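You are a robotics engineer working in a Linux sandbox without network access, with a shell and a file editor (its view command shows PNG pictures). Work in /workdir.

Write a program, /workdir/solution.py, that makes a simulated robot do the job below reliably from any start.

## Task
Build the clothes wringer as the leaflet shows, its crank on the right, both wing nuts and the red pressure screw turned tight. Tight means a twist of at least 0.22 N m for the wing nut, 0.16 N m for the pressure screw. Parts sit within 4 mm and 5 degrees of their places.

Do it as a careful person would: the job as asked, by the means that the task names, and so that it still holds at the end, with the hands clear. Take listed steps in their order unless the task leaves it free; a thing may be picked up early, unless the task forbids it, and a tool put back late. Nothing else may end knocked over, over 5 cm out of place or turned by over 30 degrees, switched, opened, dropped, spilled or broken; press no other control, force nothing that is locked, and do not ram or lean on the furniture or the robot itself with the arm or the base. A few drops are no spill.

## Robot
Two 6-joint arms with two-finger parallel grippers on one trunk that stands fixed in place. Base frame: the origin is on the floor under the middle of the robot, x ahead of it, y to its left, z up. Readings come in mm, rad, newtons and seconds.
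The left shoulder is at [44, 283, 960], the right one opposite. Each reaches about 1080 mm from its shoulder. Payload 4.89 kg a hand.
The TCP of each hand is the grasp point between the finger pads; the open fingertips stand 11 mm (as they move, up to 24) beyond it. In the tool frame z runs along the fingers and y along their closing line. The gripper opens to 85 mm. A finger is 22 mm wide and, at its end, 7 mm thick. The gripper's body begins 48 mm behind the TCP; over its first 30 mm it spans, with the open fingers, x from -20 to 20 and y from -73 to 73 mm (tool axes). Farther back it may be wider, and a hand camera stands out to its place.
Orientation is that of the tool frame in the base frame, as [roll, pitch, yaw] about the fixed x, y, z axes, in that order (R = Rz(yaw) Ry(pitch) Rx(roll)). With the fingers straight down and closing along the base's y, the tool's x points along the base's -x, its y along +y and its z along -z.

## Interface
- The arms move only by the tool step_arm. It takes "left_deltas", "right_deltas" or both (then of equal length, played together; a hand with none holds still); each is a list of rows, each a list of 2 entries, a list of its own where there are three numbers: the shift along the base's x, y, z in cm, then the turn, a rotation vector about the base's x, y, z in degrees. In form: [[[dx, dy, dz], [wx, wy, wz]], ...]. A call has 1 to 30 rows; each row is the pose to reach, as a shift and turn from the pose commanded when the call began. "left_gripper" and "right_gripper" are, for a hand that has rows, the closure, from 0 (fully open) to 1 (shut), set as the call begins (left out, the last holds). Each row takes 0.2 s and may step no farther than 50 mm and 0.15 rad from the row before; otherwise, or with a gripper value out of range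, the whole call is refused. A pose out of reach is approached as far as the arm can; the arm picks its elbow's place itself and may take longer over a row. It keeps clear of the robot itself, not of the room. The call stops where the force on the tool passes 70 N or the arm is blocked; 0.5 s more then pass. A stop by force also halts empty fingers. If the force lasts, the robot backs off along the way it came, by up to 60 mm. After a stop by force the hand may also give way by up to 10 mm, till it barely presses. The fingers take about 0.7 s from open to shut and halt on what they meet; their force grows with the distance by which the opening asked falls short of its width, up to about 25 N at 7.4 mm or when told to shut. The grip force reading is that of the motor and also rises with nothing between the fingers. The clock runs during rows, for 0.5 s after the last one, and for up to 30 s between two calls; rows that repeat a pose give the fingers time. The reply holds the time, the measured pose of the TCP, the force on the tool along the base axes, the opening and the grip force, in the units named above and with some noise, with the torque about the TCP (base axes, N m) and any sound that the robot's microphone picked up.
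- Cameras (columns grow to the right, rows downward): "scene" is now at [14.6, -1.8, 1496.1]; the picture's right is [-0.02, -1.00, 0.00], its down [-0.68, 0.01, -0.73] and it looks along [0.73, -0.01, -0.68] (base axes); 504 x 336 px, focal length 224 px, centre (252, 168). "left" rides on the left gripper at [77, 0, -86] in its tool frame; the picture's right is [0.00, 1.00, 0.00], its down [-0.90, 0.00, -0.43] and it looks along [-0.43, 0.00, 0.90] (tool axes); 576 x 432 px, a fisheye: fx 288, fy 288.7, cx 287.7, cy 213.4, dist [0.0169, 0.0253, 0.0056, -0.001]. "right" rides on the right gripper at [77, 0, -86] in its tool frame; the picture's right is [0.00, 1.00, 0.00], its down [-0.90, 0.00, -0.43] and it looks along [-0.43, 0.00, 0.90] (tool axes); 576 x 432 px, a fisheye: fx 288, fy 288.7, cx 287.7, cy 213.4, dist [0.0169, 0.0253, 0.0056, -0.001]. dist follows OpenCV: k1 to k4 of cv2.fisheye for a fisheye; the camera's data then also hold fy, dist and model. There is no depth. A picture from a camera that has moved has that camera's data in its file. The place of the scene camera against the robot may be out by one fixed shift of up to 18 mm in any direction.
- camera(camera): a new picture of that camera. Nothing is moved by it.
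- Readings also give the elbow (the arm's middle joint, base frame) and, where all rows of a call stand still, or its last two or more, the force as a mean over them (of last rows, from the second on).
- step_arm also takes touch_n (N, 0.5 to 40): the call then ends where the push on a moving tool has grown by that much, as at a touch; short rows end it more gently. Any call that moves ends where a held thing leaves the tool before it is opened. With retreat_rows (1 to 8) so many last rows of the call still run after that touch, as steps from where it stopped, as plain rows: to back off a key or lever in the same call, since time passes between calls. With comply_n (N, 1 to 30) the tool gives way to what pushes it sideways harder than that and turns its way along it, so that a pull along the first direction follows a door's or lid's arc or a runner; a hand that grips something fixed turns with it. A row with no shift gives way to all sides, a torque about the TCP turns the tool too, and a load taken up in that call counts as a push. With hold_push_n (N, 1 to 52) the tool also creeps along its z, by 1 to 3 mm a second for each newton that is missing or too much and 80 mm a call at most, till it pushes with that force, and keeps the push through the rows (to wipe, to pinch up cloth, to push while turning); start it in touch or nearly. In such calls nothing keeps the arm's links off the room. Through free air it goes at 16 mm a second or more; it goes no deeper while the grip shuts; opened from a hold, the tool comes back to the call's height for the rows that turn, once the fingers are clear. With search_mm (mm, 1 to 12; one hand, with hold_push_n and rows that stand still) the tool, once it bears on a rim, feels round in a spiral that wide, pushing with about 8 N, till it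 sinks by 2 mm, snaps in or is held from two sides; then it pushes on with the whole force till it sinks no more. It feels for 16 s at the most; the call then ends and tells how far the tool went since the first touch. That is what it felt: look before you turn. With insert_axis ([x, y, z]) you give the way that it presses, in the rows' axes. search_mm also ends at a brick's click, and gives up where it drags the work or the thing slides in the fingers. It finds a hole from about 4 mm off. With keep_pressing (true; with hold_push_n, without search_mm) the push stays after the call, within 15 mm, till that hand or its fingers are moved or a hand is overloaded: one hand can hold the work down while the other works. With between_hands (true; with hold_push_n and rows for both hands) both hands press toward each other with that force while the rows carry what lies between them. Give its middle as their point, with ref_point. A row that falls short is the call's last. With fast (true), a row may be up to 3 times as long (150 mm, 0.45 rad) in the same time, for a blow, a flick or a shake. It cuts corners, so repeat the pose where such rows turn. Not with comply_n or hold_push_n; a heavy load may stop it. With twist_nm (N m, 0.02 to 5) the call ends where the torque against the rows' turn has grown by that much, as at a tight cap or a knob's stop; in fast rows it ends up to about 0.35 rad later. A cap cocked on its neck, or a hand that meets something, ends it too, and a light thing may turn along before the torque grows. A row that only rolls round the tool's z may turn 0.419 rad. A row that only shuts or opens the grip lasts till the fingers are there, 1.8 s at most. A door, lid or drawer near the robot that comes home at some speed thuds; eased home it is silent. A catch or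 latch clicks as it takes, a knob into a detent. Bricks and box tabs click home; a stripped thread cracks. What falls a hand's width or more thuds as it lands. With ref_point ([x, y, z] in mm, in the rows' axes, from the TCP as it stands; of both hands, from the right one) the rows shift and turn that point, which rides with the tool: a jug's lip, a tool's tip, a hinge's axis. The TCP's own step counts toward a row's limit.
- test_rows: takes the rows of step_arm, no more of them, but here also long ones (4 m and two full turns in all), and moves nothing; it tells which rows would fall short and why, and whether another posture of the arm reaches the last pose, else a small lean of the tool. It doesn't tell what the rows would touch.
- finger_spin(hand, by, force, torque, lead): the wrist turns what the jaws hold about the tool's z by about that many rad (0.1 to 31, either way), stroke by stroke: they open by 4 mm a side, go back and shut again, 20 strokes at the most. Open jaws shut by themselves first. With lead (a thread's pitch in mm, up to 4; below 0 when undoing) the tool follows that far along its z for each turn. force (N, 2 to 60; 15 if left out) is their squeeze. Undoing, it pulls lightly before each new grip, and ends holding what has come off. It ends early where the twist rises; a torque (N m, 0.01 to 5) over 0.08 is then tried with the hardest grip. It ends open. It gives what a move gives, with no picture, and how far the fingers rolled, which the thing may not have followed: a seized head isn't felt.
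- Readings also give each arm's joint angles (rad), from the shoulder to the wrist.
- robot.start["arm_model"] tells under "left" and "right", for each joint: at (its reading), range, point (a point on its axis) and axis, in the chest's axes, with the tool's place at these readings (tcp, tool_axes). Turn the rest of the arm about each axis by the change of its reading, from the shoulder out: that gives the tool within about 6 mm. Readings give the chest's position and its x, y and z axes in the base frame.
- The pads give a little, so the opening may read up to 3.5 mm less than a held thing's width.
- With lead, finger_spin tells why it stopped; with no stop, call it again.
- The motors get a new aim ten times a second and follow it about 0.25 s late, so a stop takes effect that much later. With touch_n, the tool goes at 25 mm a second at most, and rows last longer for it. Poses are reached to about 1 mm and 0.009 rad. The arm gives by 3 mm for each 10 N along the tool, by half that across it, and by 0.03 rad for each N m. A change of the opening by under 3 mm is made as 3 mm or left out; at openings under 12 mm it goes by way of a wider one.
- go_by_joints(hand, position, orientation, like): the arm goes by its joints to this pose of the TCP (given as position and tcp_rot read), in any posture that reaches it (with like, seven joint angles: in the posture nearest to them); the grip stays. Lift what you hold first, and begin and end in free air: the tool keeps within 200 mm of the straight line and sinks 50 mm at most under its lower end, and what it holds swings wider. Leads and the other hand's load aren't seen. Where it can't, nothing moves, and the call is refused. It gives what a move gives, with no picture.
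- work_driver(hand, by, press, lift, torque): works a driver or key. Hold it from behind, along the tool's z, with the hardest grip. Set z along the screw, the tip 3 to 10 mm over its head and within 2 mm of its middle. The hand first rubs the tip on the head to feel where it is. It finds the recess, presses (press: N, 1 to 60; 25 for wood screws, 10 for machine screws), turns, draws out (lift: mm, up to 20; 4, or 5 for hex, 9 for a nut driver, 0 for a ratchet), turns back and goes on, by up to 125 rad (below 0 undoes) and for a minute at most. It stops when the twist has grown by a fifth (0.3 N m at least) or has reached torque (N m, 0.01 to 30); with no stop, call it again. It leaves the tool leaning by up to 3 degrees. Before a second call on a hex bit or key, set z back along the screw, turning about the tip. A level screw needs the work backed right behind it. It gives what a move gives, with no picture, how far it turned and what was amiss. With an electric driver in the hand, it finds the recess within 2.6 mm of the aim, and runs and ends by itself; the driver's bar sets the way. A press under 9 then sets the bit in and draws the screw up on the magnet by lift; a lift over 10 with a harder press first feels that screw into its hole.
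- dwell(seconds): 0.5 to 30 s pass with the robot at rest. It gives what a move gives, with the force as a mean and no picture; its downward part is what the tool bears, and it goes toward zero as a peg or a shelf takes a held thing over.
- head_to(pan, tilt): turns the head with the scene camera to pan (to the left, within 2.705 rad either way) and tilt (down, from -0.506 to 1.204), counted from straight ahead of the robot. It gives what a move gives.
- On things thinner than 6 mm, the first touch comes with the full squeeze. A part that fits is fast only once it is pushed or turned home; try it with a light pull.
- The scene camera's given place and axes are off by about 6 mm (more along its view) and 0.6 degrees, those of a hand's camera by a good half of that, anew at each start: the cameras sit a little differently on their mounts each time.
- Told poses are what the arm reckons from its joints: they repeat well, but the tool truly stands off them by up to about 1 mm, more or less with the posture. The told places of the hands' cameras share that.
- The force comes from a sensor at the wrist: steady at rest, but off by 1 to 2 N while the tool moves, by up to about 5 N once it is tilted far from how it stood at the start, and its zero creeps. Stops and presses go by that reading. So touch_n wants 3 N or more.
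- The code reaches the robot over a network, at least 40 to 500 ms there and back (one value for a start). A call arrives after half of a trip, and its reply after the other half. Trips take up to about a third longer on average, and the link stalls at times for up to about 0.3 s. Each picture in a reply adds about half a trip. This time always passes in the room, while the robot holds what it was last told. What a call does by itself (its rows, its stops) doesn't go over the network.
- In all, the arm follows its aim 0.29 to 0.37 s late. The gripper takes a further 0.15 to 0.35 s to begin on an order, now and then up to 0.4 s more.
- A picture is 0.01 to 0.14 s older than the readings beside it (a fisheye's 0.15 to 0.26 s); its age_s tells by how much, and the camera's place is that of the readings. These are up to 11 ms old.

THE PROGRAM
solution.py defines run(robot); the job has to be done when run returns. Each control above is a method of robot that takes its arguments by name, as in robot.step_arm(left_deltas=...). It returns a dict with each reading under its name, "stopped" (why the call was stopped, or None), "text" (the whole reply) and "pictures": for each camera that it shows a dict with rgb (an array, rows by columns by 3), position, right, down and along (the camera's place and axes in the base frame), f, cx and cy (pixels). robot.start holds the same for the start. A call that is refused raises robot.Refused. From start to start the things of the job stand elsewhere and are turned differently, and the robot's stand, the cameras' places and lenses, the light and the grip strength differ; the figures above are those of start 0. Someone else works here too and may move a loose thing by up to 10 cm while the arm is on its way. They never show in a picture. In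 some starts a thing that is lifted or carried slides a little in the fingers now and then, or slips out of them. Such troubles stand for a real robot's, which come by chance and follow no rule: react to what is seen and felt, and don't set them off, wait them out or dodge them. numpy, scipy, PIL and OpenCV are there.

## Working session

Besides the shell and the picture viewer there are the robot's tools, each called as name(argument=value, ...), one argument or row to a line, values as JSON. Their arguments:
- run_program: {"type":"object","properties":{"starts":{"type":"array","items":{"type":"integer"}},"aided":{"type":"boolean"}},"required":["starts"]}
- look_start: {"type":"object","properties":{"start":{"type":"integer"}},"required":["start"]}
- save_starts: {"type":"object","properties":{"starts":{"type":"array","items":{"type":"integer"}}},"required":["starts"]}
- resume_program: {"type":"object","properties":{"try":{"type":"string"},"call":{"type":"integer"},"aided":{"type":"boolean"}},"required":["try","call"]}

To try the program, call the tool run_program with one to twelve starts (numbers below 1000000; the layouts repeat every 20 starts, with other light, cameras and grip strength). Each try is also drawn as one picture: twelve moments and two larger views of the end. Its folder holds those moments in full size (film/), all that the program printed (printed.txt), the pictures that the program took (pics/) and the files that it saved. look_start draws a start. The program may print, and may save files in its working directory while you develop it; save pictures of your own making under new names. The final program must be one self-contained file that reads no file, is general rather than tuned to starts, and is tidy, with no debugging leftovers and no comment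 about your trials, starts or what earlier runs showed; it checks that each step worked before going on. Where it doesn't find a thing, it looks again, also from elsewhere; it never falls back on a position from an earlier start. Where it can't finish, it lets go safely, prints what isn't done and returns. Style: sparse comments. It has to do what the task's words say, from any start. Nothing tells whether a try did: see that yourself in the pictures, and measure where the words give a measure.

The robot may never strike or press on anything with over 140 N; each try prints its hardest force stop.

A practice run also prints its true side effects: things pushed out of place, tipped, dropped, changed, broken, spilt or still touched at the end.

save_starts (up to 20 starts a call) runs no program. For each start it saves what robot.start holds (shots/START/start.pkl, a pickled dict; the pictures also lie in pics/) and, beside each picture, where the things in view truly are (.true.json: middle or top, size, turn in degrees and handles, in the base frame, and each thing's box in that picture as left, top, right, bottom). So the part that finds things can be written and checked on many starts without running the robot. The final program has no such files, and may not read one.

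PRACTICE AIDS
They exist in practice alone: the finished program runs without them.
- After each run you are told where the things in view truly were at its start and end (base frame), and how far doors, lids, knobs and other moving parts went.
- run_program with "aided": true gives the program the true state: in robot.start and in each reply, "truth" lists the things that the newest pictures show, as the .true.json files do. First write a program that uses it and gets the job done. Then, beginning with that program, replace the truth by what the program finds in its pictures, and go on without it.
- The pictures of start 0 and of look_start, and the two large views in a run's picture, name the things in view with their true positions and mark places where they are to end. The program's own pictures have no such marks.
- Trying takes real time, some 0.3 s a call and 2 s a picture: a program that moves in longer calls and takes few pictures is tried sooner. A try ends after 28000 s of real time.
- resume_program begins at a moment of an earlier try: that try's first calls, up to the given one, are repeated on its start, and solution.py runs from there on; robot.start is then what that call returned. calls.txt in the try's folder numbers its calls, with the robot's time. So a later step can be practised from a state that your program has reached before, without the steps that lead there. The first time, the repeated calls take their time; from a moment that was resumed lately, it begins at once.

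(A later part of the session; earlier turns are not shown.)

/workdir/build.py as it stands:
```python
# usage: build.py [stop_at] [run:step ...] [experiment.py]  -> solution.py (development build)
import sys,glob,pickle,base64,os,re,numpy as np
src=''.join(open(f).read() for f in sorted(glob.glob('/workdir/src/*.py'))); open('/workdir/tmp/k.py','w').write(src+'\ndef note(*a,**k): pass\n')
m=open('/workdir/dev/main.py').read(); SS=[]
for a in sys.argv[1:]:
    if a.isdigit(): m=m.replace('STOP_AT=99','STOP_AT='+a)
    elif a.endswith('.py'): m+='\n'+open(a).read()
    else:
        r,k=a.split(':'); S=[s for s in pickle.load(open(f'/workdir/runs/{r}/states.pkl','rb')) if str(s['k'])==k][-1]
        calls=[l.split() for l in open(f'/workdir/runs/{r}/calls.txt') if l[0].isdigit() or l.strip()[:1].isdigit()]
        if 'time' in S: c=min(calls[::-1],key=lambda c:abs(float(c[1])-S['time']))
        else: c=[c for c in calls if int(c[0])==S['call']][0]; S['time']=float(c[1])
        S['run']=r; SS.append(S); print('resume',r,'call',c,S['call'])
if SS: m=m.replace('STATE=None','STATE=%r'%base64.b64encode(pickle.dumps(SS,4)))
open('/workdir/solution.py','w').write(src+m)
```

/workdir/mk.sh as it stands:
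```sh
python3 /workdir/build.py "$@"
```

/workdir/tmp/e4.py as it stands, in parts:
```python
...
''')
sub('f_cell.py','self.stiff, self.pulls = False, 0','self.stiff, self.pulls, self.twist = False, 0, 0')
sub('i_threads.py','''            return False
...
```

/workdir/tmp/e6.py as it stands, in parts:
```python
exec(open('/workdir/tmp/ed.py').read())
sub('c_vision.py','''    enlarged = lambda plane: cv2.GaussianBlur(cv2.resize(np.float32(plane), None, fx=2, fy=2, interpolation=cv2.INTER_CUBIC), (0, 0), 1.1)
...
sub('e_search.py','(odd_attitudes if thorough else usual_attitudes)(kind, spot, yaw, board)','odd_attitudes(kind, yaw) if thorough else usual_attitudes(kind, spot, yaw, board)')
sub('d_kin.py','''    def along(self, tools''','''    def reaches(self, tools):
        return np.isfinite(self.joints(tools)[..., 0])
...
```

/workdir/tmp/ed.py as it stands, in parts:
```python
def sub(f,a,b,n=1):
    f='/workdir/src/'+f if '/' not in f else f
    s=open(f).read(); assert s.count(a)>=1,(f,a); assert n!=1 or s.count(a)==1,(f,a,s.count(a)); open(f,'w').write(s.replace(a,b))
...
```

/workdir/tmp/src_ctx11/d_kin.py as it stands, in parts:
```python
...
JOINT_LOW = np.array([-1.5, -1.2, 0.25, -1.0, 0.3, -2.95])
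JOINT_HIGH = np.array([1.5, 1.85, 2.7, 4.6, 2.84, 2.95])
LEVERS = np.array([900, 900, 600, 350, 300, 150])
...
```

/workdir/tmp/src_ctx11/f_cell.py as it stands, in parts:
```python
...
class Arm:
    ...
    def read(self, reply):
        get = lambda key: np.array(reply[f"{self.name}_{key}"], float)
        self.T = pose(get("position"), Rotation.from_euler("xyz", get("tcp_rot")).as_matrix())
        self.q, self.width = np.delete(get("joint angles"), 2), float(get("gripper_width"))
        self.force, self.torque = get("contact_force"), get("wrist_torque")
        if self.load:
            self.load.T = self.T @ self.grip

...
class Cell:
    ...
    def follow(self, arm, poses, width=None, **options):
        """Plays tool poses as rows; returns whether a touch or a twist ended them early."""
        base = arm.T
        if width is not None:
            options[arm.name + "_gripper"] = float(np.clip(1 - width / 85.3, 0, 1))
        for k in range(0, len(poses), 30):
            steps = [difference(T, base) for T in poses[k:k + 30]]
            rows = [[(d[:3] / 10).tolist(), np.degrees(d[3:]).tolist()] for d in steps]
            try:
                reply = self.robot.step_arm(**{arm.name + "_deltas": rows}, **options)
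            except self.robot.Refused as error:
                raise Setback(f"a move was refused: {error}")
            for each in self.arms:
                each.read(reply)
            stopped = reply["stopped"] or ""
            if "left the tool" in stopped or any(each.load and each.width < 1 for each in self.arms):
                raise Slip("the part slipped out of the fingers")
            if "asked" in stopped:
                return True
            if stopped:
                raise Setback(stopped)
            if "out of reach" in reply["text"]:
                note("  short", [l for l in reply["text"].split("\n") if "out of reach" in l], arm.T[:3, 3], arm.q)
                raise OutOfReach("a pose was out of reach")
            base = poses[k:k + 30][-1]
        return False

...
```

```bash
cd /workdir && python3 - <<'E'
exec(open('tmp/ed.py').read())
sub('d_kin.py','4.6, 2.84, 2.95])','4.6, 2.52, 2.95])  # beyond 2.52 the open jaws come near the wrist')
sub('f_cell.py','if "out of reach" in reply["text"]:','if len(poses) > 1 and "out of reach" in reply["text"]:')
E
diff -r src tmp/src_ctx11; cat src/h_hands.py
```

```text
diff -r src/d_kin.py tmp/src_ctx11/d_kin.py
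7c7
< JOINT_HIGH = np.array([1.5, 1.85, 2.7, 4.6, 2.52, 2.95])  # beyond 2.52 the open jaws come near the wrist
---
> JOINT_HIGH = np.array([1.5, 1.85, 2.7, 4.6, 2.84, 2.95])
diff -r src/f_cell.py tmp/src_ctx11/f_cell.py
123c123
<             if len(poses) > 1 and "out of reach" in reply["text"]:
---
>             if "out of reach" in reply["text"]:


# ---------------------------------------------------------------- finding, carrying and seating parts

# The spaces to look at, as ranges in the frame's axes for the left hand, with distance, lean and opening.
BOARD_LOOKS = [(((-200, 60), (170, 380), [0]), 320, 10, OPEN), (((-250, -80), (-40, 200), [0]), 280, 15, OPEN),
               (((-200, 66), (0, 330), (0, 100)), 360, 45, OPEN)]
FRAME_LOOKS = [(((-66, 66), (0, 128), (0, 200)), 300, 55, 50), (((-66, 66), (-60, 128), (0, 180)), 330, 25, 20)]
WIDE_LOOKS = [(((-250, 100), (330, 560), [0]), 320, 25, OPEN), (((-280, -66), (-100, 150), [0]), 240, 40, OPEN)]
SEARCH_ORDER = [(CRANK, ROLLER), (PAN,), (SPRING,), (BAR, FEED), (SCREW,), (BRASS,), (WOOD,), (NUT,)]


def misfit(kind, T, seat):
    """How far a part is from a seat, in mm and degrees."""
    offset = place(T, kind.painted.middle) - place(seat, kind.painted.middle)
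    if kind.thread:
        return np.linalg.norm(offset - np.clip(offset[2], -12, 0) * EZ), slope(T[:3, 2], seat[:3, 2])
    if kind.painted is RUBBER:
        return np.linalg.norm(offset), min(slope(T[:3, 0], (seat @ twin)[:3, 0]) for twin in kind.twins)
    return np.linalg.norm(offset), min(apart(T, seat @ twin)[1] for twin in kind.twins)


def sits(kind, T, seat):
    mm, degrees = misfit(kind, T, seat)
    return mm < 3.8 and degrees < 8


class Fitter(Cell):
    def holder(self):
        return next((arm for arm in self.arms if arm.load), None)

    def nearest(self, point):
        return self.arms[int(place(inv(self.board), point)[1] < 0)]

    def hiders(self, *without):
        return self.bodies(*without) + [(FIXTURES, self.board)]

    def move_frame(self, T):
        for part in self.parts:
            if part.seated:
                part.T = T @ inv(self.frame) @ part.T
        self.frame = T

    def sweep(self, looks):
        views = []
        for arm in self.arms:
            self.park(arm.other)
            own = []
            for ranges, distance, lean, width in [] if arm.load else looks:
                points = place(self.board, box(*ranges) * (1, arm.side, 1))
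                own += filter(None, [self.look(arm, points, distance, lean, own[-2:], width=width)])
            views += own
        return views

    def survey(self):
        for x, yaw in ((620, 30), (520, 0), (680, 50)):
            views = []
            for arm in self.arms:
                self.travel(arm, shift(x, arm.side * 230, 1090) @ rz(-arm.side * yaw) @ ry(-20) @ DOWN)
                views.append(self.view(arm))
            frame = find_frame(views)
            if frame.support > 0.35:
                break
        else:
            raise Setback("the frame is nowhere to be seen")
        self.frame = self.board = frame.T
        views += self.sweep(BOARD_LOOKS[:2] + FRAME_LOOKS[:1] + BOARD_LOOKS[2:] + FRAME_LOOKS[1:])
        frame, mounts = calibrate(self.frame, views)
        if frame.support < 0.35:
            raise Setback("the pictures of the frame do not agree")
        for arm in self.arms:
            arm.mount = arm.mount @ mounts[arm.name]
        self.frame, self.board = frame.T, frame.T @ shift(z=-1.2)
        self.parts = [Part(kind) for kind in LEAFLET for _ in kind.seats]
        self.take_stock(views)
        return True

    def take_stock(self, views, wanted=None, empty=()):
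        """Finds all loose parts. Of the wanted kind, the likeliest find is kept however doubtful it is."""
        loose = [part for part in self.parts if not part.seated and all(arm.load is not part for arm in self.arms)]
        for part in loose:
            part.T = None
        for kinds in SEARCH_ORDER:
            parts = [part for part in loose if part.kind in kinds]
            found = identify([part.kind for part in parts], views, self.board, self.bodies(), wanted, empty) if parts else []
            best = max((score for part, (score, _) in zip(parts, found) if part.kind is wanted), default=None)
            for part, (score, T) in zip(parts, found):
                part.T = T if score > 0.5 or score == best else None
            note("stock", kinds[0].name, [score for score, _ in found], [fmt(place(inv(self.board), T[:3, 3])) for _, T in found]) if min([1] + [score for score, _ in found]) < 0.7 or wanted in kinds else None

    def close_look(self, part):
        """Fixes the pose of a lying part from nearby; returns whether it is there."""
        kind, spot = part.kind, place(part.T, part.kind.painted.middle)
        arm = self.nearest(spot)
        self.park(arm.other)
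        points, others, self.close_ups = place(part.T, part.shape.points[::12]), self.hiders(part), []
        views, good = self.close_ups, 1.1 if kind.long else 0.9
        for k, lean in enumerate((20, 45, 55, 35)):
            views += filter(None, [self.look(arm, points, 250 if kind.long else 165, lean, views, others)])
            if k > 0 and views:
                found = polish(kind, part.T, views, self.board, others)
                found = better(found, examine(kind, spot, heading(part.T), views, self.board, others), 0.02)
                if found[0] < good:
                    found = better(found, examine(kind, spot, heading(part.T), views, self.board, others, True), 0.08)
                if found[0] < good and kind.long:
                    anywhere = identify([kind], views, self.board, self.bodies(part))[0]
                    found = better(found, anywhere, 0.15) if apart(anywhere[1], part.T)[0] < 130 else found
                pushed = slid(kind, found[1], views, self.board, others)
                found = found if pushed is None else polish(kind, pushed, views, self.board, others)
                score, T = found
                note("close", kind.name, score, apart(T, part.T), place(inv(self.board), T[:3, 3]), slope(T[:3, 2]))
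                if score > (good if k < 3 else 0.6):
                    part.T = shift(z=np.clip(sunken(kind, T, self.board), 0, 4)) @ T
                    return True
                if score < 0.4:
                    break
        return False

    def anchor(self, part):
        """The shape that holds a part's seat, its pose in the frame's axes, and all the other bodies."""
        for base in self.parts:
            if base.kind is part.kind.base:
                return base.shape, base.seat, self.bodies(part, base)
        return FRAME, np.eye(4), self.bodies(part)[1:]

    def landmark(self, part, points):
        """The part's anchor as a body to be fitted mainly by its edges near these points."""
        shape, at, _ = self.anchor(part)
        away = cdist(place(self.frame @ at, shape.points), points).min(1)
        return Body(shape, self.frame @ at, (1.5, 1.5, 1, 0.002, 0.002, 0.004), weights=0.02 + np.exp(-(away / 55) ** 2))

    def frame_seems_moved(self, part, views):
        shape, at, others = self.anchor(part)
        body = Body(shape, self.frame @ at, (3, 3, 1, 0.002, 0.002, 0.02))
        fit([body], [view.but(play=(0.7, 0.002)) for view in views], others + [(part.shape, part.T)], (4, 3, 2, 1.5))
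        mm, degrees = apart(body.T, body.prior)
        note("frame", body.support, body.count, difference(body.T, body.prior))
        return body.count > 100 and (body.support < 0.38 or mm > 2.5 or degrees > 0.8)

    def refind_frame(self):
        """Returns how far its posts have moved."""
        views = self.sweep(FRAME_LOOKS)
        frames = [Body(FRAME, T, (5, 5, 1, 0.002, 0.002, 0.03)) for T in (self.frame, find_frame(views).T)]
        for frame in frames:
            fit([frame], [view.but(play=(0.4, 0.001)) for view in views], self.bodies()[1:], (8, 5, 3, 2, 1.5))
        frame = max(frames, key=lambda body: body.support)
        note("frame anew", frame.support, difference(frame.T, self.frame))
        if frame.support < 0.35:
            raise Setback("the frame is nowhere to be seen")
        mm, degrees = apart(frame.T, self.frame)
        self.move_frame(frame.T)
        return mm + POST_Y * np.radians(degrees)

    def measure(self, arm, views, entry=None):
        """Finds how the part lies in the fingers. With the points of an entry,
        returns the frame's pose as this arm meets it there."""
        part = arm.load
        _, at, others = (None, np.eye(4), self.bodies(part)) if entry is None else self.anchor(part)
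        pad, cant = arm.T @ shift(z=fingertip(arm.width) - 8), 0.001 if part.kind.square else 0.03

        def fitted(T):
            bodies = [Body(part.shape, T, (2, 0.5, 2, cant, 0.08, cant), pad)]
            bodies += [] if entry is None else [self.landmark(part, entry)]
            fit(bodies, [view.but(play=(0.15, 0.0005) if view.name == arm.name else (1, 0.002)) for view in views],
                others, (4, 3, 2, 1.5))
            return bodies

        def merit(found):
            mm, degrees = apart(found[0].T @ inv(part.T) @ pad, pad)
            return found[0].support + match(part.kind, found[0].T, views, self.board, others)[0] - mm / 50 - degrees / 200

        bodies = fitted(part.T)
        if bodies[0].support < 0.75:
            across, tried = np.linspace(-10, 10, 11), []
            shifts = box(across, [0], across) @ pad[:3, :3].T
            for degrees in np.arange(-30, 31, 2.5 if part.kind.long else 6):
                T = pad @ ry(degrees) @ inv(pad) @ part.T
                scores = match(part.kind, T, views, self.board, others, shifts) - 0.012 * np.linalg.norm(shifts, axis=1)
                tried.append((scores.max() - abs(degrees) / 500, shift(*shifts[scores.argmax()]) @ T))
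            bodies = max([bodies] + [fitted(T) for _, T in sorted(tried, key=lambda t: -t[0])[:2]], key=merit)
        pushed = slid(part.kind, bodies[0].T, views, self.board, others)
        bodies = bodies if pushed is None else fitted(pushed)
        body, frame = bodies[0], bodies[-1]
        note("measure", body.support, body.count, difference(inv(arm.T) @ body.T, arm.grip),
             *([] if entry is None else [frame.support, frame.count, difference(frame.T, frame.prior)]), views=views, bodies=bodies)
        if body.support > 0.2:
            part.T, arm.grip = body.T, inv(arm.T) @ body.T
        return frame.T @ inv(at)

    def take(self, part, stop, rough=False):
        """Closes in on the part from the end of the stop's way back, and grips it."""
        arm, tool = stop.arm, part.T @ inv(stop.at) @ stop.tool
        arm.way_out = [shift(*offset) @ tool for offset in stop.back]
        part.misses.append(tool)
        self.line(arm, arm.way_out[0])
        if self.feel(arm, tool):
            if apart(arm.T, tool)[0] > 3:
                raise Setback("the fingers met something")
            self.line(arm, shift(z=1.5) @ arm.T)
        else:
            self.settle(arm, tool)
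        self.jaws(arm, 0)
        note("grip", arm.width, stop.grasp.width, arm.force)
        if arm.width < 1.5 or not (rough or -4 < arm.width - stop.grasp.width < 2.5):
            self.jaws(arm, stop.opening)
            raise Setback("the fingers missed the part")
        part.misses.pop()
        arm.load, arm.grip, arm.jams = part, inv(stop.grasp.T), 0

    def let_go(self, stop):
        arm = stop.arm
        arm.load, arm.way_out = None, [shift(*offset) @ arm.T for offset in stop.back]
        self.jaws(arm, stop.opening)
        self.withdraw(arm)

    def withdraw(self, arm):
        while arm.way_out:
            self.line(arm, arm.way_out.pop(0), 15)

    def pick(self, part, stop, rough=False):
        arm = stop.arm
        self.park(arm.other)
        self.travel(arm, shift(*stop.back[-1]) @ stop.tool, stop.opening)
        view, others = self.view(arm).but(play=(0.15, 0.0005)), self.hiders(part)
        alone = refine(part.kind, part.T, [view], others, (3, 2), SNUG)
        note("pregrasp", alone.support, alone.count, difference(alone.T, part.T), views=[view], bodies=[alone])
        if alone.support < 0.2 or slid(part.kind, alone.T, [view], self.board, others) is not None:
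            raise Setback("the part is no longer where it was")
        before, views = part.T, [view] + [earlier.but(play=(0.7, 0.0015)) for earlier in self.close_ups]
        part.T = refine(part.kind, part.T, views, others, (3, 2, 1.5)).T
        stop.at = part.T @ inv(before) @ stop.at if part.kind is not ROLLER else shift(*(part.T - before)[:3, 3]) @ stop.at
        part.T = stop.at
        self.take(part, stop, rough)
        arm.way_out = [shift(*offset) @ arm.T for offset in stop.way]
        self.withdraw(arm)
        self.measure(arm, [self.view(arm)])

    def hand_over(self, give, take):
        part = give.arm.load
        self.park(take.arm)
        self.travel(give.arm, give.tool)
        self.travel(take.arm, shift(*take.back[-1]) @ take.tool, take.opening)
        self.measure(give.arm, [self.view(give.arm), self.view(take.arm)])
        self.take(part, take)
        take.arm.way_out = []
        self.let_go(give)
        self.measure(take.arm, [self.view(take.arm), self.view(give.arm)])
        self.park(give.arm)

    def put_down(self, stop):
        arm = stop.arm
        self.park(arm.other)
        self.travel(arm, shift(*stop.way[-1]) @ stop.tool)
        arm.way_out = [arm.T]
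        self.feel(arm, shift(z=-2.5) @ stop.tool, 3)
        self.let_go(stop)

    def lower(self, arm, depth):
        """Feels the tool down by this depth, giving way to what pushes it aside."""
        start, zero, stalls = arm.T[:3, 3], arm.force, 0
        for leg in range(16):
            before, push = arm.T[2, 3], (arm.force - zero)[:2]
            left = depth - start[2] + before
            if left < 2.2 or stalls > 1 or np.linalg.norm((arm.T[:3, 3] - start)[:2]) > 3.5:
                return
            aside = shift(*push / GIVE * (np.linalg.norm(push) > 1)) @ arm.T
            poses = [shift(z=-drop) @ aside for drop in np.linspace(0, left if left < 45 else 35, 4)]
            self.follow(arm, poses + poses[-1:] * 2, touch_n=TOUCH + 2 * (leg > 0))
            stalls = stalls + 1 if before - arm.T[2, 3] < 0.4 else 0
            note("  leg", arm.T[:3, 3] - start + depth * EZ, arm.force - zero)

    def insert(self, stop, seat):
        """Lowers the held part into its seat, with the other hand's camera looking on."""
        arm, part, kind = stop.arm, stop.arm.load, stop.arm.load.kind
        frame, stance = self.frame, inv(self.frame) @ stop.at
        entry = place(frame @ shift(*kind.way[0]) @ stance, part.shape.points[::12])
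        swept = [arm.cloud([*strung(stop.tool, stop.way, 40), *strung(stop.tool, stop.back, 40)])]

        def slack():
            return pose(R=rotation(rotvec(stop.grasp.T @ arm.grip) * kind.axle))

        def tool_at(offset):
            return frame @ shift(*offset) @ stance @ slack() @ inv(arm.grip)

        def with_onlooker(views):
            hiders = self.bodies(part) + [(hand_shape(round(arm.width)), tool_at(kind.way[0]))]
            view = self.look(arm.other, entry, 260 if kind.long else 170, 65, views, hiders, swept)
            return views + [view or self.view(arm.other)]

        def approach():
            self.park(arm.other)
            self.travel(arm, tool_at(kind.way[-1]))
            return with_onlooker([self.view(arm)])

        def has_room():
            tool = stop.at @ slack() @ inv(arm.grip)
            return stop.room(arm.linkage.along(strung(tool, stop.way), 0.03), arm.width) > -1

        views = approach()
        frame = self.measure(arm, views, entry)
        if self.frame_seems_moved(part, views):
            if self.refind_frame() > 2:
                return
            frame = self.measure(arm, approach(), entry)
        if not has_room():
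            note("no room")
            return
        arm.way_out, arm.jams = [tool_at(kind.way[-1])], arm.jams + 1
        self.line(arm, tool_at(kind.way[-1]))
        if self.feel(arm, tool_at(kind.way[0])):
            raise Setback("the part met something over its seat")
        arm.way_out = [tool_at(offset) for offset in kind.way]
        for attempt, aside in enumerate([(0, 0), (0, 0), (1, 0), (-1, 0), (0, 1), (0, -1)]):
            views = [self.view(arm), self.view(arm.other)]
            frame = self.measure(arm, with_onlooker(views) if attempt < 2 else views, entry)
            if not has_room():
                note("no room")
                return
            self.settle(arm, tool_at(kind.way[0] + np.multiply((*aside, 0), 2.3 if kind.long else 1.3)))
            self.lower(arm, kind.way[0][2] + 1.5)
            height = (inv(frame) @ part.T - stance)[2, 3]
            note("descend", height)
            if height < (4 if kind is SCREW else 2):
                break
            self.line(arm, shift(z=kind.way[0][2] - height) @ arm.T, 15)
        else:
            raise Setback("the part does not go in")
        self.let_go(stop)
        looks_right = self.confirm(part, seat, [self.view(arm), self.view(arm.other)])
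        if (kind.spot is None or self.press(part, seat)) and looks_right:
            part.seat = seat

    def press(self, part, seat):
        """Presses a part home with shut fingers; returns whether they have met it at the height of its seat."""
        stop = Planner(self, part).poke(self.frame @ seat)
        if stop is None:
            return False
        self.park(stop.arm.other)
        self.travel(stop.arm, shift(*stop.way[-1]) @ stop.tool, 0)
        stop.arm.way_out = [stop.arm.T]
        self.feel(stop.arm, shift(z=-10) @ stop.tool, 2 * TOUCH)
        height = (stop.arm.T - stop.tool)[2, 3] + 2
        note("press", height, stop.arm.name, slope(stop.tool[:3, 2], -EZ), stop.arm.force)
        self.withdraw(stop.arm)
        return -3 < height < 4.5

    def confirm(self, part, seat, views):
        """Returns whether the pictures show the part in its seat."""
        kind, stance = part.kind, inv(self.frame) @ part.T
        guess = min((seat @ T for T, _ in kind.stances if kind.painted is not part.shape or kind is NUT or T[2, 3] == 0),
                    key=lambda T: apart(T, stance)[1] if kind is not CRANK else apart(T, seat)[1])
        body = Body(part.shape, self.frame @ guess, (3, 3, 3, 0.08, 0.08, 0.08))
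        mark, others = self.landmark(part, place(body.T, part.shape.points[::12])), self.anchor(part)[2]
        fit([body, mark], [view.but(play=(0.7, 0.002)) for view in views], others, (4, 3, 2, 1.5))
        part.T = mark.prior @ inv(mark.T) @ body.T
        note("confirm", body.support, body.count, misfit(kind, part.T, self.frame @ seat), difference(part.T, self.frame @ guess), views=views, bodies=[body, mark])
        return body.support > 0.25 and body.count > 15 and sits(kind, part.T, self.frame @ seat)

    def find(self, kind, seat):
        """A loose part of this kind, the handiest for the seat, with its pose fixed."""
        parts, empty = [part for part in self.parts if part.kind is kind and not part.seated], []
        for search in range(6):
            known = [part for part in parts if part.T is not None]
            if known:
                part = min(known, key=lambda p: np.linalg.norm(p.middle - place(self.frame, seat[:3, 3])))
                if self.close_look(part):
                    return part
                empty += [place(part.T, kind.painted.middle)] * (search > 0)
            if search == 2:
                part.T = self.frame @ seat
            else:
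                self.take_stock(self.sweep(BOARD_LOOKS + WIDE_LOOKS * (search > 0)), kind, empty)
        raise Setback(f"the {kind.name} is nowhere to be seen")

    def neighbour(self, part):
        """The nearest loose part that lies close to this one, with its pose fixed, or None."""
        spheres = carried(part.T, part.shape.spheres)
        gaps = {other: clearance(spheres, [(other.shape, other.T)], 30)[0] for other in self.parts
                if other is not part and other.T is not None and not other.seated}
        return next((other for other in sorted(gaps, key=gaps.get) if gaps[other] < 30 and self.close_look(other)), None)

    def step(self, kind, seat):
        """Brings a part one move nearer to the seat, or clears away one that keeps the fingers from it."""
        arm = self.holder()
        part = arm.load if arm else self.find(kind, seat)
        if not arm and sits(kind, part.T, self.frame @ seat):
            part.seat = seat
            return
        how, plan = Planner(self, part).plan(seat if part.kind is kind else None, bool(arm and arm.jams > 1))
        if plan is None and not arm:
            part = self.neighbour(part)
            how, plan = Planner(self, part).plan() if part else (how, plan)
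        note("plan", part and part.kind.name, how, plan and (plan.cost, plan.first.arm.name, slope(plan.first.tool[:3, 2], -EZ)))
        if plan is None:
            if arm:
                arm.jams = 0
            raise Setback(f"there is no way to take the {kind.name}")
        if not arm:
            self.pick(part, plan.first, how == "aside")
        if how == "aside" or (arm and how == "board"):
            self.put_down(plan.then)
        elif arm and how == "hand":
            self.hand_over(*plan.then)
        elif arm:
            self.insert(plan.then, seat)

    def recover(self):
        """Notices a part that has left the fingers, and takes the hands back from where a setback left them."""
        for arm in self.arms:
            if arm.load:
                with suppress(Slip):
                    self.jaws(arm, 0)
                if arm.width < 1.5:
                    note("lost", arm.load.kind.name, place(inv(self.frame), arm.load.middle))
                    arm.load.T, arm.load = None, None
            self.withdraw(arm)
```

```bash
cd /workdir && export OMP_NUM_THREADS=1 OPENBLAS_NUM_THREADS=1 && ./mk.sh && (timeout 400 python3 tmp/t5.py 2>&1 | tail -8 | cut -c1-200); python3 final.py && python3 -c "import ast;ast.parse(open('solution.py').read())" && head -30 solution.py && grep -n "truth\|open(\|pickle\|traceback\|fmt(" solution.py; cp solution.py tmp/final_v1.py
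```

```text
lines 2264 longest 127 over 130: 0
import copy
import itertools
from collections import namedtuple
from contextlib import suppress
from functools import cached_property, lru_cache, reduce

import cv2
import numpy as np
from scipy.spatial import ConvexHull
from scipy.spatial.distance import cdist
from scipy.spatial.transform import Rotation

# ---------------------------------------------------------------- geometry (mm, 4x4 poses)

EX, EY, EZ = np.eye(3)


def unit(v):
    v = np.asarray(v, float)
    return v / np.linalg.norm(v, axis=-1, keepdims=True)


def pose(p=(0, 0, 0), R=np.eye(3)):
    T = np.eye(4)
    T[:3, :3], T[:3, 3] = R, p
    return T


def shift(x=0, y=0, z=0):
    return pose((x, y, z))
```

```bash
cd /workdir && export OMP_NUM_THREADS=1 OPENBLAS_NUM_THREADS=1 && python3 - <<'E'
s=open('src/a_geom.py').read()
doc='''"""Builds the clothes wringer: fits shape models to the hand cameras' pictures, plans grasps and paths, seats each part
by sight and touch in the leaflet's order, and turns the wing nuts and the pressure screw till they bear their twist."""

'''
if not s.startswith('"""'): open('src/a_geom.py','w').write(doc+s)
E
tail -12 tmp/t5.py | cut -c1-220; ./mk.sh; timeout 500 python3 tmp/t5.py 5 2>&1 | tail -8 | cut -c1-200; python3 final.py; cp solution.py tmp/final_v1.py; head -5 solution.py
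```

```text
    c.measure(arm,[c.view(arm)]); arm.grip=S.inv(pl.first.grasp.T); p.T=arm.T@arm.grip; c.measure=lambda *a:c.frame
    for _ in range(2):
        if arm.load:
            try: c.step(p.kind,p.kind.seats[0])
            except S.Setback as e: print('SB',e)
    print(*[l[:90] for l in S.LOG[-4:]],sep='\n')
  c=build(11,F,11); S.LOG.clear()
  for a in c.arms: c.park(a)
  t=time.time()
  try: c.find(S.SCREW,S.SCREW.seats[0])
  except S.Setback as e: print('SB',e)
  print(time.time()-t,*[l[:90] for l in S.LOG[-3:]],sep='\n')
62 0s   leg (0.0 0.0 0.0) (0.0 0.0 0.0)
62 0s descend -1.50
66 0s confirm 0.11 179.02 (2.2 1.6) (2.0 0.7 -0.5 -1.6 -0.2 -1.5) #4
SB the pressure screw is nowhere to be seen
441.863600730896
172 0s close pressure screw 0.19 (67.3 124.8) (136.6 -167.4 16.0) 96.44
194 0s stock top bar (0.4) ((-97.2 -494.5 2.8)) T194:(-215 25 5)/93.0 194:(-186 -74 6)/166
194 0s stock pressure screw (0.2) ((151.6 -237.9 38.3)) T194:(-215 25 5)/93.0 194:(-186 -7
lines 2267 longest 127 over 130: 0
"""Builds the clothes wringer: fits shape models to the hand cameras' pictures, plans grasps and paths, seats each part
by sight and touch in the leaflet's order, and turns the wing nuts and the pressure screw till they bear their twist."""

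import copy
import itertools
```

run_program(
  starts=[100,101,104,105,107,108,110,111,112,114,116,119],
)

```text
start 100: the program ran to its end; ended at 3713 s after 1697 calls; force stops 0; side effects: none; picture: runs/028_start100/film.png
truly, at the start (base frame, mm): wringer frame middle [827.0, -9.0, 855.0], turned -90.0 degrees; drip pan middle [759.0, 397.0, 753.0], turned 0.0 degrees; wooden bearing middle [870.0, 250.0, 760.0], turned -57.0 degrees; brass bearing middle [614.0, -161.0, 763.0], turned -123.0 degrees; wooden bearing middle [723.0, 9.0, 760.0], turned 97.0 degrees; brass bearing middle [588.0, 15.0, 758.0], turned -113.0 degrees; crank roller middle [771.0, -241.0, 771.0], turned 0.0 degrees; plain roller middle [689.0, 299.0, 768.0], turned 172.0 degrees; leaf spring middle [737.0, -284.0, 761.0], turned 0.0 degrees; top bar middle [683.0, 188.0, 766.0], turned -7.0 degrees; feed board middle [801.0, -359.0, 766.0], turned -4.0 degrees; wing nut middle [658.0, 53.0, 755.0], turned -17.0 degrees; wing nut middle [640.0, -62.0, 755.0], turned 125.0 degrees; pressure screw middle [691.0, -149.0, 758.0], turned -145.0 degrees; wringer parts board middle [767.0, -9.0, 764.0], turned -90.0 degrees
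truly, at the end (base frame, mm): wringer frame middle [827.0, -9.0, 855.0], turned -90.0 degrees; drip pan middle [828.0, -9.0, 778.0], turned 90.0 degrees; brass bearing middle [827.0, -119.0, 882.0], turned -90.0 degrees; wooden bearing middle [829.0, 101.0, 830.0], turned 90.0 degrees; brass bearing middle [829.0, 101.0, 882.0], turned -90.0 degrees; crank roller middle [823.0, -39.0, 809.0], turned -90.0 degrees; plain roller middle [827.0, -9.0, 873.0], turned -90.0 degrees; leaf spring middle [828.0, -9.0, 908.0], turned 90.0 degrees; top bar middle [828.0, -9.0, 939.0], turned 90.0 degrees; feed board middle [782.0, -10.0, 855.0], turned -90.0 degrees; wing nut middle [814.0, 101.0, 959.0], turned 11.0 degrees; wing nut middle [842.0, -119.0, 959.0], turned 93.0 degrees; pressure screw middle [828.0, -9.0, 948.0], turned 75.0 degrees; red mailer left front ear middle [655.0, -591.0, 741.0], turned to -0.0 degrees (shut 90.0, open 0.0); red mailer left inner wall middle [740.0, -508.0, 741.0], turned to 0.0 degrees (shut 90.0, open 0.0); red mailer left wall top middle [740.0, -543.0, 741.0], turned to 0.0 degrees (shut 90.0, open 0.0)
truly, parts that move: red mailer left front ear turns from 90 (shut) to 0 (open) degrees: -0 at the start, -0 to -0 on the way, -0 at the end; red mailer left inner wall turns from 90 (shut) to 0 (open) degrees: 0 at the start, 0 to 0 on the way, 0 at the end; red mailer left wall top turns from 90 (shut) to 0 (open) degrees: 0 at the start, 0 to 0 on the way, 0 at the end; red mailer left outer wall turns from 90 (shut) to 0 (open) degrees: -0 at the start, -0 to -0 on the way, -0 at the end
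The drip pan is in place.
The wooden bearing is in place.
The wooden bearing is in place.
The crank roller is in place.
Trying again: the part slipped out of the fingers.
The plain roller is in place.
The brass bearing is in place.
The brass bearing is in place.
The leaf spring is in place.
The top bar is in place.
The wing nut is in place and has borne a twist of 0.40 N m or more.
The wing nut is in place and has borne a twist of 0.40 N m or more.
The pressure screw is in place and has borne a twist of 0.29 N m or more.
Trying again: the part slipped out of the fingers.
The feed board is in place.
The wringer is built, with both wing nuts and the pressure screw tight.

start 101: the program ran to its end; ended at 5248 s after 2580 calls; force stops 0; side effects: none; picture: runs/028_start101/film.png
truly, at the start (base frame, mm): wringer frame middle [932.0, 14.0, 855.0], turned -89.0 degrees; drip pan middle [756.0, 376.0, 756.0], turned -175.0 degrees; wooden bearing middle [810.0, 151.0, 760.0], turned 9.0 degrees; brass bearing middle [806.0, -94.0, 763.0], turned 85.0 degrees; wooden bearing middle [832.0, 27.0, 760.0], turned 168.0 degrees; brass bearing middle [679.0, -25.0, 753.0], turned -165.0 degrees; crank roller middle [879.0, -219.0, 771.0], turned 1.0 degrees; plain roller middle [844.0, 287.0, 771.0], turned 1.0 degrees; leaf spring middle [845.0, -262.0, 761.0], turned 1.0 degrees; top bar middle [839.0, 208.0, 766.0], turned 1.0 degrees; feed board middle [846.0, -337.0, 766.0], turned 1.0 degrees; wing nut middle [722.0, 92.0, 755.0], turned 112.0 degrees; wing nut middle [783.0, -37.0, 755.0], turned 84.0 degrees; pressure screw middle [728.0, -140.0, 758.0], turned 18.0 degrees
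truly, at the end (base frame, mm): wringer frame middle [931.0, 13.0, 855.0], turned -90.0 degrees; drip pan middle [931.0, 13.0, 778.0], turned -90.0 degrees; wooden bearing middle [933.0, -96.0, 830.0], turned -90.0 degrees; brass bearing middle [932.0, 124.0, 882.0], turned 90.0 degrees; wooden bearing middle [931.0, 123.0, 830.0], turned 90.0 degrees; brass bearing middle [933.0, -97.0, 882.0], turned -90.0 degrees; crank roller middle [926.0, -16.0, 810.0], turned -90.0 degrees; plain roller middle [933.0, 13.0, 873.0], turned -90.0 degrees; leaf spring middle [933.0, 13.0, 908.0], turned 90.0 degrees; top bar middle [933.0, 12.0, 939.0], turned -90.0 degrees; feed board middle [886.0, 12.0, 855.0], turned -90.0 degrees; wing nut middle [917.0, 123.0, 959.0], turned 34.0 degrees; wing nut middle [947.0, -97.0, 959.0], turned 104.0 degrees; pressure screw middle [933.0, 12.0, 948.0], turned 119.0 degrees; red mailer left front ear middle [755.0, -541.0, 741.0], turned to -0.0 degrees (shut 90.0, open 0.0)
truly, parts that move: red mailer left front ear turns from 90 (shut) to 0 (open) degrees: -0 at the start, -0 to -0 on the way, -0 at the end; red mailer left inner wall turns from 90 (shut) to 0 (open) degrees: 0 at the start, 0 to 0 on the way, 0 at the end; red mailer left wall top turns from 90 (shut) to 0 (open) degrees: 0 at the start, 0 to 0 on the way, 0 at the end; red mailer left outer wall turns from 90 (shut) to 0 (open) degrees: -0 at the start, -0 to -0 on the way, -0 at the end
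Trying again: the part slipped out of the fingers.
The drip pan is in place.
The wooden bearing is in place.
The wooden bearing is in place.
The crank roller is in place.
The plain roller is in place.
The brass bearing is in place.
Trying again: the part slipped out of the fingers.
The brass bearing is in place.
The leaf spring is in place.
The top bar is in place.
The wing nut is in place and has borne a twist of 0.27 N m or more.
The wing nut is in place and has borne a twist of 0.38 N m or more.
Trying again: the part does not go in.
The pressure screw is in place and has borne a twist of 0.54 N m or more.
The feed board is in place.
The wringer is built, with both wing nuts and the pressure screw tight.

start 104: the program ran to its end; ended at 5130 s after 2211 calls; force stops 0; side effects: none; picture: runs/028_start104/film.png
truly, at the start (base frame, mm): wringer frame middle [947.0, -57.0, 855.0], turned -90.0 degrees; drip pan middle [861.0, 294.0, 756.0], turned 0.0 degrees; wooden bearing middle [789.0, 40.0, 760.0], turned -159.0 degrees; brass bearing middle [815.0, -213.0, 763.0], turned 0.0 degrees; wooden bearing middle [786.0, -119.0, 760.0], turned 52.0 degrees; brass bearing middle [838.0, -100.0, 763.0], turned 75.0 degrees; crank roller middle [893.0, -289.0, 771.0], turned 0.0 degrees; plain roller middle [861.0, 216.0, 771.0], turned 0.0 degrees; leaf spring middle [858.0, -333.0, 761.0], turned 0.0 degrees; top bar middle [887.0, 139.0, 766.0], turned 174.0 degrees; feed board middle [926.0, -440.0, 764.0], turned 168.0 degrees; wing nut middle [714.0, -11.0, 748.0], turned 164.0 degrees; wing nut middle [711.0, -79.0, 748.0], turned -24.0 degrees; pressure screw middle [695.0, -166.0, 749.0], turned 60.0 degrees
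truly, at the end (base frame, mm): wringer frame middle [947.0, -58.0, 855.0], turned -90.0 degrees; drip pan middle [949.0, -58.0, 778.0], turned 91.0 degrees; wooden bearing middle [948.0, 52.0, 830.0], turned -90.0 degrees; brass bearing middle [948.0, -168.0, 882.0], turned -90.0 degrees; brass bearing middle [947.0, 52.0, 882.0], turned 90.0 degrees; crank roller middle [943.0, -87.0, 809.0], turned -90.0 degrees; plain roller middle [947.0, -57.0, 873.0], turned -90.0 degrees; leaf spring middle [947.0, -58.0, 908.0], turned 90.0 degrees; top bar middle [948.0, -57.0, 939.0], turned 90.0 degrees; feed board middle [830.0, -50.0, 773.0], turned 134.0 degrees; wing nut middle [933.0, 52.0, 959.0], turned 15.0 degrees; wing nut middle [963.0, -168.0, 959.0], turned 92.0 degrees; pressure screw middle [948.0, -57.0, 948.0], turned 75.0 degrees
truly, parts that move: red mailer left inner wall turns from 90 (shut) to 0 (open) degrees: 0 at the start, 0 to 0 on the way, 0 at the end; red mailer left wall top turns from 90 (shut) to 0 (open) degrees: 0 at the start, 0 to 0 on the way, 0 at the end; red mailer left outer wall turns from 90 (shut) to 0 (open) degrees: -0 at the start, -0 to -0 on the way, -0 at the end; red mailer left front ear turns from 90 (shut) to 0 (open) degrees: -0 at the start, -0 to -0 on the way, -0 at the end; red mailer left back ear turns from 90 (shut) to 0 (open) degrees: 0 at the start, 0 to 0 on the way, 0 at the end
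The drip pan is in place.
The wooden bearing is in place.
The wooden bearing is in place.
The crank roller is in place.
The plain roller is in place.
The brass bearing is in place.
The brass bearing is in place.
The leaf spring is in place.
The top bar is in place.
The wing nut is in place and has borne a twist of 0.32 N m or more.
The wing nut is in place and has borne a twist of 0.49 N m or more.
The pressure screw is in place and has borne a twist of 1.18 N m or more.
Trying again: the part does not go in.
Trying again: the fingers missed the part.
Trying again: the fingers missed the part.
Trying again: the fingers missed the part.
Trying again: the part slipped out of the fingers.
Trying again: the fingers missed the part.
Trying again: the part slipped out of the fingers.
Trying again: the fingers missed the part.
Trying again: the fingers missed the part.
Trying again: the fingers missed the part.
Trying again: the part met something over its seat.
Trying again: the part met something over its seat.
Stopped: the part met something over its seat. Not done: feed board.
Trying again: there is no place for the feed board.

start 105: the program ran to its end; ended at 306 s after 175 calls; force stops 0; side effects: wringer pan is still touched; picture: runs/028_start105/film.png
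truly, at the start (base frame, mm): wringer frame middle [985.0, -140.0, 855.0], turned -91.0 degrees; drip pan middle [890.0, 215.0, 756.0], turned -5.0 degrees; wooden bearing middle [847.0, -52.0, 760.0], turned 106.0 degrees; brass bearing middle [765.0, -40.0, 763.0], turned 65.0 degrees; wooden bearing middle [848.0, -240.0, 760.0], turned -161.0 degrees; brass bearing middle [776.0, -293.0, 763.0], turned 0.0 degrees; crank roller middle [923.0, -370.0, 771.0], turned -1.0 degrees; plain roller middle [907.0, 136.0, 771.0], turned -1.0 degrees; leaf spring middle [888.0, -412.0, 761.0], turned -1.0 degrees; top bar middle [847.0, 77.0, 766.0], turned 1.0 degrees; feed board middle [891.0, -509.0, 766.0], turned 172.0 degrees; wing nut middle [857.0, -133.0, 755.0], turned -1.0 degrees; wing nut middle [804.0, -175.0, 759.0], turned -1.0 degrees; pressure screw middle [749.0, -213.0, 753.0], turned -1.0 degrees
truly, at the end (base frame, mm): wringer frame middle [985.0, -140.0, 855.0], turned -91.0 degrees; drip pan middle [495.0, -440.0, 1063.0], turned 0.0 degrees; wooden bearing middle [847.0, -52.0, 760.0], turned 106.0 degrees; brass bearing middle [765.0, -40.0, 763.0], turned 65.0 degrees; wooden bearing middle [848.0, -240.0, 760.0], turned -161.0 degrees; brass bearing middle [776.0, -293.0, 763.0], turned 0.0 degrees; crank roller middle [923.0, -370.0, 771.0], turned -1.0 degrees; plain roller middle [907.0, 136.0, 771.0], turned -1.0 degrees; leaf spring middle [888.0, -412.0, 761.0], turned -1.0 degrees; top bar middle [847.0, 77.0, 766.0], turned 1.0 degrees; feed board middle [891.0, -509.0, 766.0], turned 172.0 degrees; wing nut middle [857.0, -133.0, 755.0], turned -1.0 degrees; wing nut middle [804.0, -175.0, 759.0], turned -1.0 degrees; pressure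 screw middle [749.0, -213.0, 753.0], turned -1.0 degrees
truly, parts that move: red mailer left inner wall turns from 90 (shut) to 0 (open) degrees: 0 at the start, 0 to 0 on the way, 0 at the end; red mailer left wall top turns from 90 (shut) to 0 (open) degrees: 0 at the start, 0 to 0 on the way, 0 at the end
Trying again: the part does not go in.
Trying again: there is no way to take the drip pan.
Trying again: there is no way to take the drip pan.
Trying again: there is no way to take the drip pan.
Trying again: there is no way to take the drip pan.
Trying again: there is no way to take the drip pan.
Trying again: there is no way to take the drip pan.
Trying again: there is no way to take the drip pan.
Trying again: there is no way to take the drip pan.
Trying again: there is no way to take the drip pan.
Trying again: there is no way to take the drip pan.
Trying again: there is no way to take the drip pan.
Stopped: there is no way to take the drip pan. Not done: drip pan, wooden bearing, wooden bearing, crank roller, plain roller, brass bearing, brass bearing, leaf spring, top bar, wing nut, wing nut, pressure screw, feed board.
Trying again: there is no place for the drip pan.
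Trying again: there is no place for the drip pan.
Trying again: there is no place for the drip pan.
Trying again: there is no place for the drip pan.
Trying again: there is no place for the drip pan.
Trying again: there is no place for the drip pan.
Trying again: there is no place for the drip pan.
Trying again: there is no place for the drip pan.
Trying again: there is no place for the drip pan.
Trying again: there is no place for the drip pan.
Trying again: there is no place for the drip pan.
Trying again: there is no place for the drip pan.
The hands are not clear: there is no place for the drip pan.

start 107: the program ran to its end; ended at 3756 s after 1650 calls; force stops 0; side effects: none; picture: runs/028_start107/film.png
truly, at the start (base frame, mm): wringer frame middle [931.0, 113.0, 855.0], turned -91.0 degrees; drip pan middle [833.0, 491.0, 756.0], turned 169.0 degrees; wooden bearing middle [707.0, -35.0, 760.0], turned -128.0 degrees; brass bearing middle [753.0, -33.0, 763.0], turned 92.0 degrees; wooden bearing middle [719.0, 203.0, 760.0], turned 152.0 degrees; brass bearing middle [785.0, 185.0, 763.0], turned -132.0 degrees; crank roller middle [872.0, -118.0, 771.0], turned -1.0 degrees; plain roller middle [850.0, 388.0, 771.0], turned -1.0 degrees; leaf spring middle [837.0, -161.0, 761.0], turned -1.0 degrees; top bar middle [844.0, 309.0, 766.0], turned -1.0 degrees; feed board middle [836.0, -236.0, 766.0], turned -1.0 degrees; wing nut middle [801.0, 133.0, 755.0], turned -75.0 degrees; wing nut middle [700.0, 86.0, 750.0], turned -103.0 degrees; pressure screw middle [752.0, 53.0, 758.0], turned 86.0 degrees; red mailer left inner wall middle [840.0, -408.0, 741.0], turned to 0.0 degrees (shut 90.0, open 0.0); red mailer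 left wall top middle [840.0, -443.0, 741.0], turned to 0.0 degrees (shut 90.0, open 0.0)
truly, at the end (base frame, mm): wringer frame middle [931.0, 112.0, 855.0], turned -91.0 degrees; drip pan middle [931.0, 112.0, 778.0], turned -91.0 degrees; wooden bearing middle [929.0, 2.0, 830.0], turned -91.0 degrees; brass bearing middle [929.0, 2.0, 882.0], turned 89.0 degrees; wooden bearing middle [934.0, 222.0, 830.0], turned 89.0 degrees; brass bearing middle [934.0, 223.0, 882.0], turned -91.0 degrees; crank roller middle [926.0, 83.0, 809.0], turned -91.0 degrees; plain roller middle [931.0, 111.0, 873.0], turned -91.0 degrees; leaf spring middle [931.0, 111.0, 908.0], turned -91.0 degrees; top bar middle [931.0, 112.0, 939.0], turned -92.0 degrees; feed board middle [885.0, 114.0, 855.0], turned -91.0 degrees; wing nut middle [919.0, 222.0, 959.0], turned 25.0 degrees; pressure screw middle [931.0, 112.0, 948.0], turned 103.0 degrees; red mailer left front ear middle [755.0, -491.0, 741.0], turned to -0.0 degrees (shut 90.0, open 0.0)
truly, parts that move: red mailer left inner wall turns from 90 (shut) to 0 (open) degrees: 0 at the start, 0 to 0 on the way, 0 at the end; red mailer left wall top turns from 90 (shut) to 0 (open) degrees: 0 at the start, 0 to 0 on the way, 0 at the end; red mailer left front ear turns from 90 (shut) to 0 (open) degrees: -0 at the start, -0 to -0 on the way, -0 at the end; red mailer left outer wall turns from 90 (shut) to 0 (open) degrees: -0 at the start, -0 to -0 on the way, -0 at the end
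Trying again: the part does not go in.
Trying again: a pose was out of reach.
The drip pan is in place.
The wooden bearing is in place.
The wooden bearing is in place.
The crank roller is in place.
The plain roller is in place.
The brass bearing is in place.
Trying again: the part slipped out of the fingers.
The brass bearing is in place.
The leaf spring is in place.
The top bar is in place.
The wing nut is in place and has borne a twist of 0.31 N m or more.
The wing nut is in place and has borne a twist of 0.48 N m or more.
The pressure screw is in place and has borne a twist of 1.45 N m or more.
The feed board is in place.
The wringer is built, with both wing nuts and the pressure screw tight.

start 108: the program ran to its end; ended at 3280 s after 1402 calls; force stops 0; side effects: none; picture: runs/028_start108/film.png
truly, at the start (base frame, mm): wringer frame middle [948.0, 54.0, 855.0], turned -90.0 degrees; drip pan middle [927.0, 426.0, 756.0], turned 24.0 degrees; wooden bearing middle [760.0, 173.0, 760.0], turned -44.0 degrees; brass bearing middle [695.0, 18.0, 754.0], turned 74.0 degrees; wooden bearing middle [841.0, 151.0, 760.0], turned -19.0 degrees; brass bearing middle [691.0, 94.0, 754.0], turned -135.0 degrees; crank roller middle [893.0, -177.0, 771.0], turned 0.0 degrees; plain roller middle [863.0, 328.0, 771.0], turned 0.0 degrees; leaf spring middle [858.0, -221.0, 761.0], turned 0.0 degrees; top bar middle [858.0, 249.0, 766.0], turned 0.0 degrees; feed board middle [885.0, -304.0, 766.0], turned -168.0 degrees; wing nut middle [768.0, 74.0, 759.0], turned 0.0 degrees; wing nut middle [820.0, 24.0, 755.0], turned -4.0 degrees; pressure screw middle [737.0, -41.0, 758.0], turned 158.0 degrees; wringer parts board middle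 [888.0, 54.0, 764.0], turned -90.0 degrees; red mailer left inner wall middle [840.0, -458.0, 741.0], turned to 0.0 degrees (shut 90.0, open 0.0)
truly, at the end (base frame, mm): wringer frame middle [947.0, 54.0, 855.0], turned -90.0 degrees; drip pan middle [948.0, 53.0, 778.0], turned 90.0 degrees; brass bearing middle [948.0, -56.0, 882.0], turned 90.0 degrees; wooden bearing middle [948.0, 164.0, 830.0], turned -90.0 degrees; brass bearing middle [949.0, 163.0, 882.0], turned -90.0 degrees; crank roller middle [942.0, 24.0, 810.0], turned -90.0 degrees; plain roller middle [949.0, 54.0, 873.0], turned -90.0 degrees; leaf spring middle [949.0, 54.0, 908.0], turned -90.0 degrees; top bar middle [948.0, 54.0, 939.0], turned -90.0 degrees; feed board middle [901.0, 55.0, 855.0], turned -90.0 degrees; wing nut middle [962.0, -56.0, 959.0], turned -76.0 degrees; wing nut middle [934.0, 164.0, 959.0], turned 77.0 degrees; pressure screw middle [948.0, 54.0, 948.0], turned 89.0 degrees; red mailer left front ear middle [755.0, -541.0, 741.0], turned to -0.0 degrees (shut 90.0, open 0.0)
truly, parts that move: red mailer left inner wall turns from 90 (shut) to 0 (open) degrees: 0 at the start, 0 to 0 on the way, 0 at the end; red mailer left front ear turns from 90 (shut) to 0 (open) degrees: -0 at the start, -0 to -0 on the way, -0 at the end; red mailer left wall top turns from 90 (shut) to 0 (open) degrees: 0 at the start, 0 to 0 on the way, 0 at the end; red mailer left outer wall turns from 90 (shut) to 0 (open) degrees: -0 at the start, -0 to -0 on the way, -0 at the end
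The drip pan is in place.
The wooden bearing is in place.
The wooden bearing is in place.
The crank roller is in place.
The plain roller is in place.
The brass bearing is in place.
The brass bearing is in place.
The leaf spring is in place.
The top bar is in place.
The wing nut is in place and has borne a twist of 0.59 N m or more.
The wing nut is in place and has borne a twist of 0.37 N m or more.
The pressure screw is in place and has borne a twist of 0.74 N m or more.
The feed board is in place.
The wringer is built, with both wing nuts and the pressure screw tight.

start 110: the program ran to its end; ended at 4003 s after 1841 calls; force stops 0; side effects: none; picture: runs/028_start110/film.png
truly, at the start (base frame, mm): wringer frame middle [937.0, 105.0, 855.0], turned -89.0 degrees; drip pan middle [847.0, 456.0, 756.0], turned 1.0 degrees; wooden bearing middle [738.0, 241.0, 760.0], turned 38.0 degrees; brass bearing middle [791.0, 205.0, 763.0], turned 168.0 degrees; wooden bearing middle [782.0, 80.0, 760.0], turned 61.0 degrees; brass bearing middle [784.0, -46.0, 763.0], turned -34.0 degrees; crank roller middle [885.0, -127.0, 771.0], turned 1.0 degrees; plain roller middle [849.0, 378.0, 771.0], turned 1.0 degrees; leaf spring middle [851.0, -171.0, 761.0], turned 1.0 degrees; top bar middle [845.0, 299.0, 766.0], turned 1.0 degrees; feed board middle [821.0, -299.0, 761.0], turned -22.0 degrees; wing nut middle [690.0, 115.0, 747.0], turned 49.0 degrees; wing nut middle [697.0, 20.0, 746.0], turned -128.0 degrees; pressure screw middle [872.0, -53.0, 758.0], turned -177.0 degrees; red mailer left inner wall middle [840.0, -408.0, 741.0], turned to 0.0 degrees (shut 90.0, open 0.0)
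truly, at the end (base frame, mm): wringer frame middle [937.0, 104.0, 855.0], turned -89.0 degrees; drip pan middle [937.0, 104.0, 778.0], turned 91.0 degrees; brass bearing middle [936.0, 214.0, 882.0], turned 91.0 degrees; brass bearing middle [939.0, -6.0, 882.0], turned -89.0 degrees; crank roller middle [934.0, 75.0, 809.0], turned -89.0 degrees; plain roller middle [937.0, 104.0, 873.0], turned 91.0 degrees; leaf spring middle [937.0, 105.0, 908.0], turned -89.0 degrees; top bar middle [938.0, 105.0, 939.0], turned -89.0 degrees; feed board middle [892.0, 104.0, 855.0], turned -89.0 degrees; wing nut middle [922.0, 214.0, 959.0], turned 25.0 degrees; wing nut middle [954.0, -6.0, 959.0], turned 5.0 degrees; pressure screw middle [938.0, 105.0, 948.0], turned 76.0 degrees; red mailer left front ear middle [755.0, -491.0, 741.0], turned to -0.0 degrees (shut 90.0, open 0.0)
truly, parts that move: red mailer left inner wall turns from 90 (shut) to 0 (open) degrees: 0 at the start, 0 to 0 on the way, 0 at the end; red mailer left front ear turns from 90 (shut) to 0 (open) degrees: -0 at the start, -0 to -0 on the way, -0 at the end; red mailer left outer wall turns from 90 (shut) to 0 (open) degrees: -0 at the start, -0 to -0 on the way, -0 at the end; red mailer left wall top turns from 90 (shut) to 0 (open) degrees: 0 at the start, 0 to 0 on the way, 0 at the end
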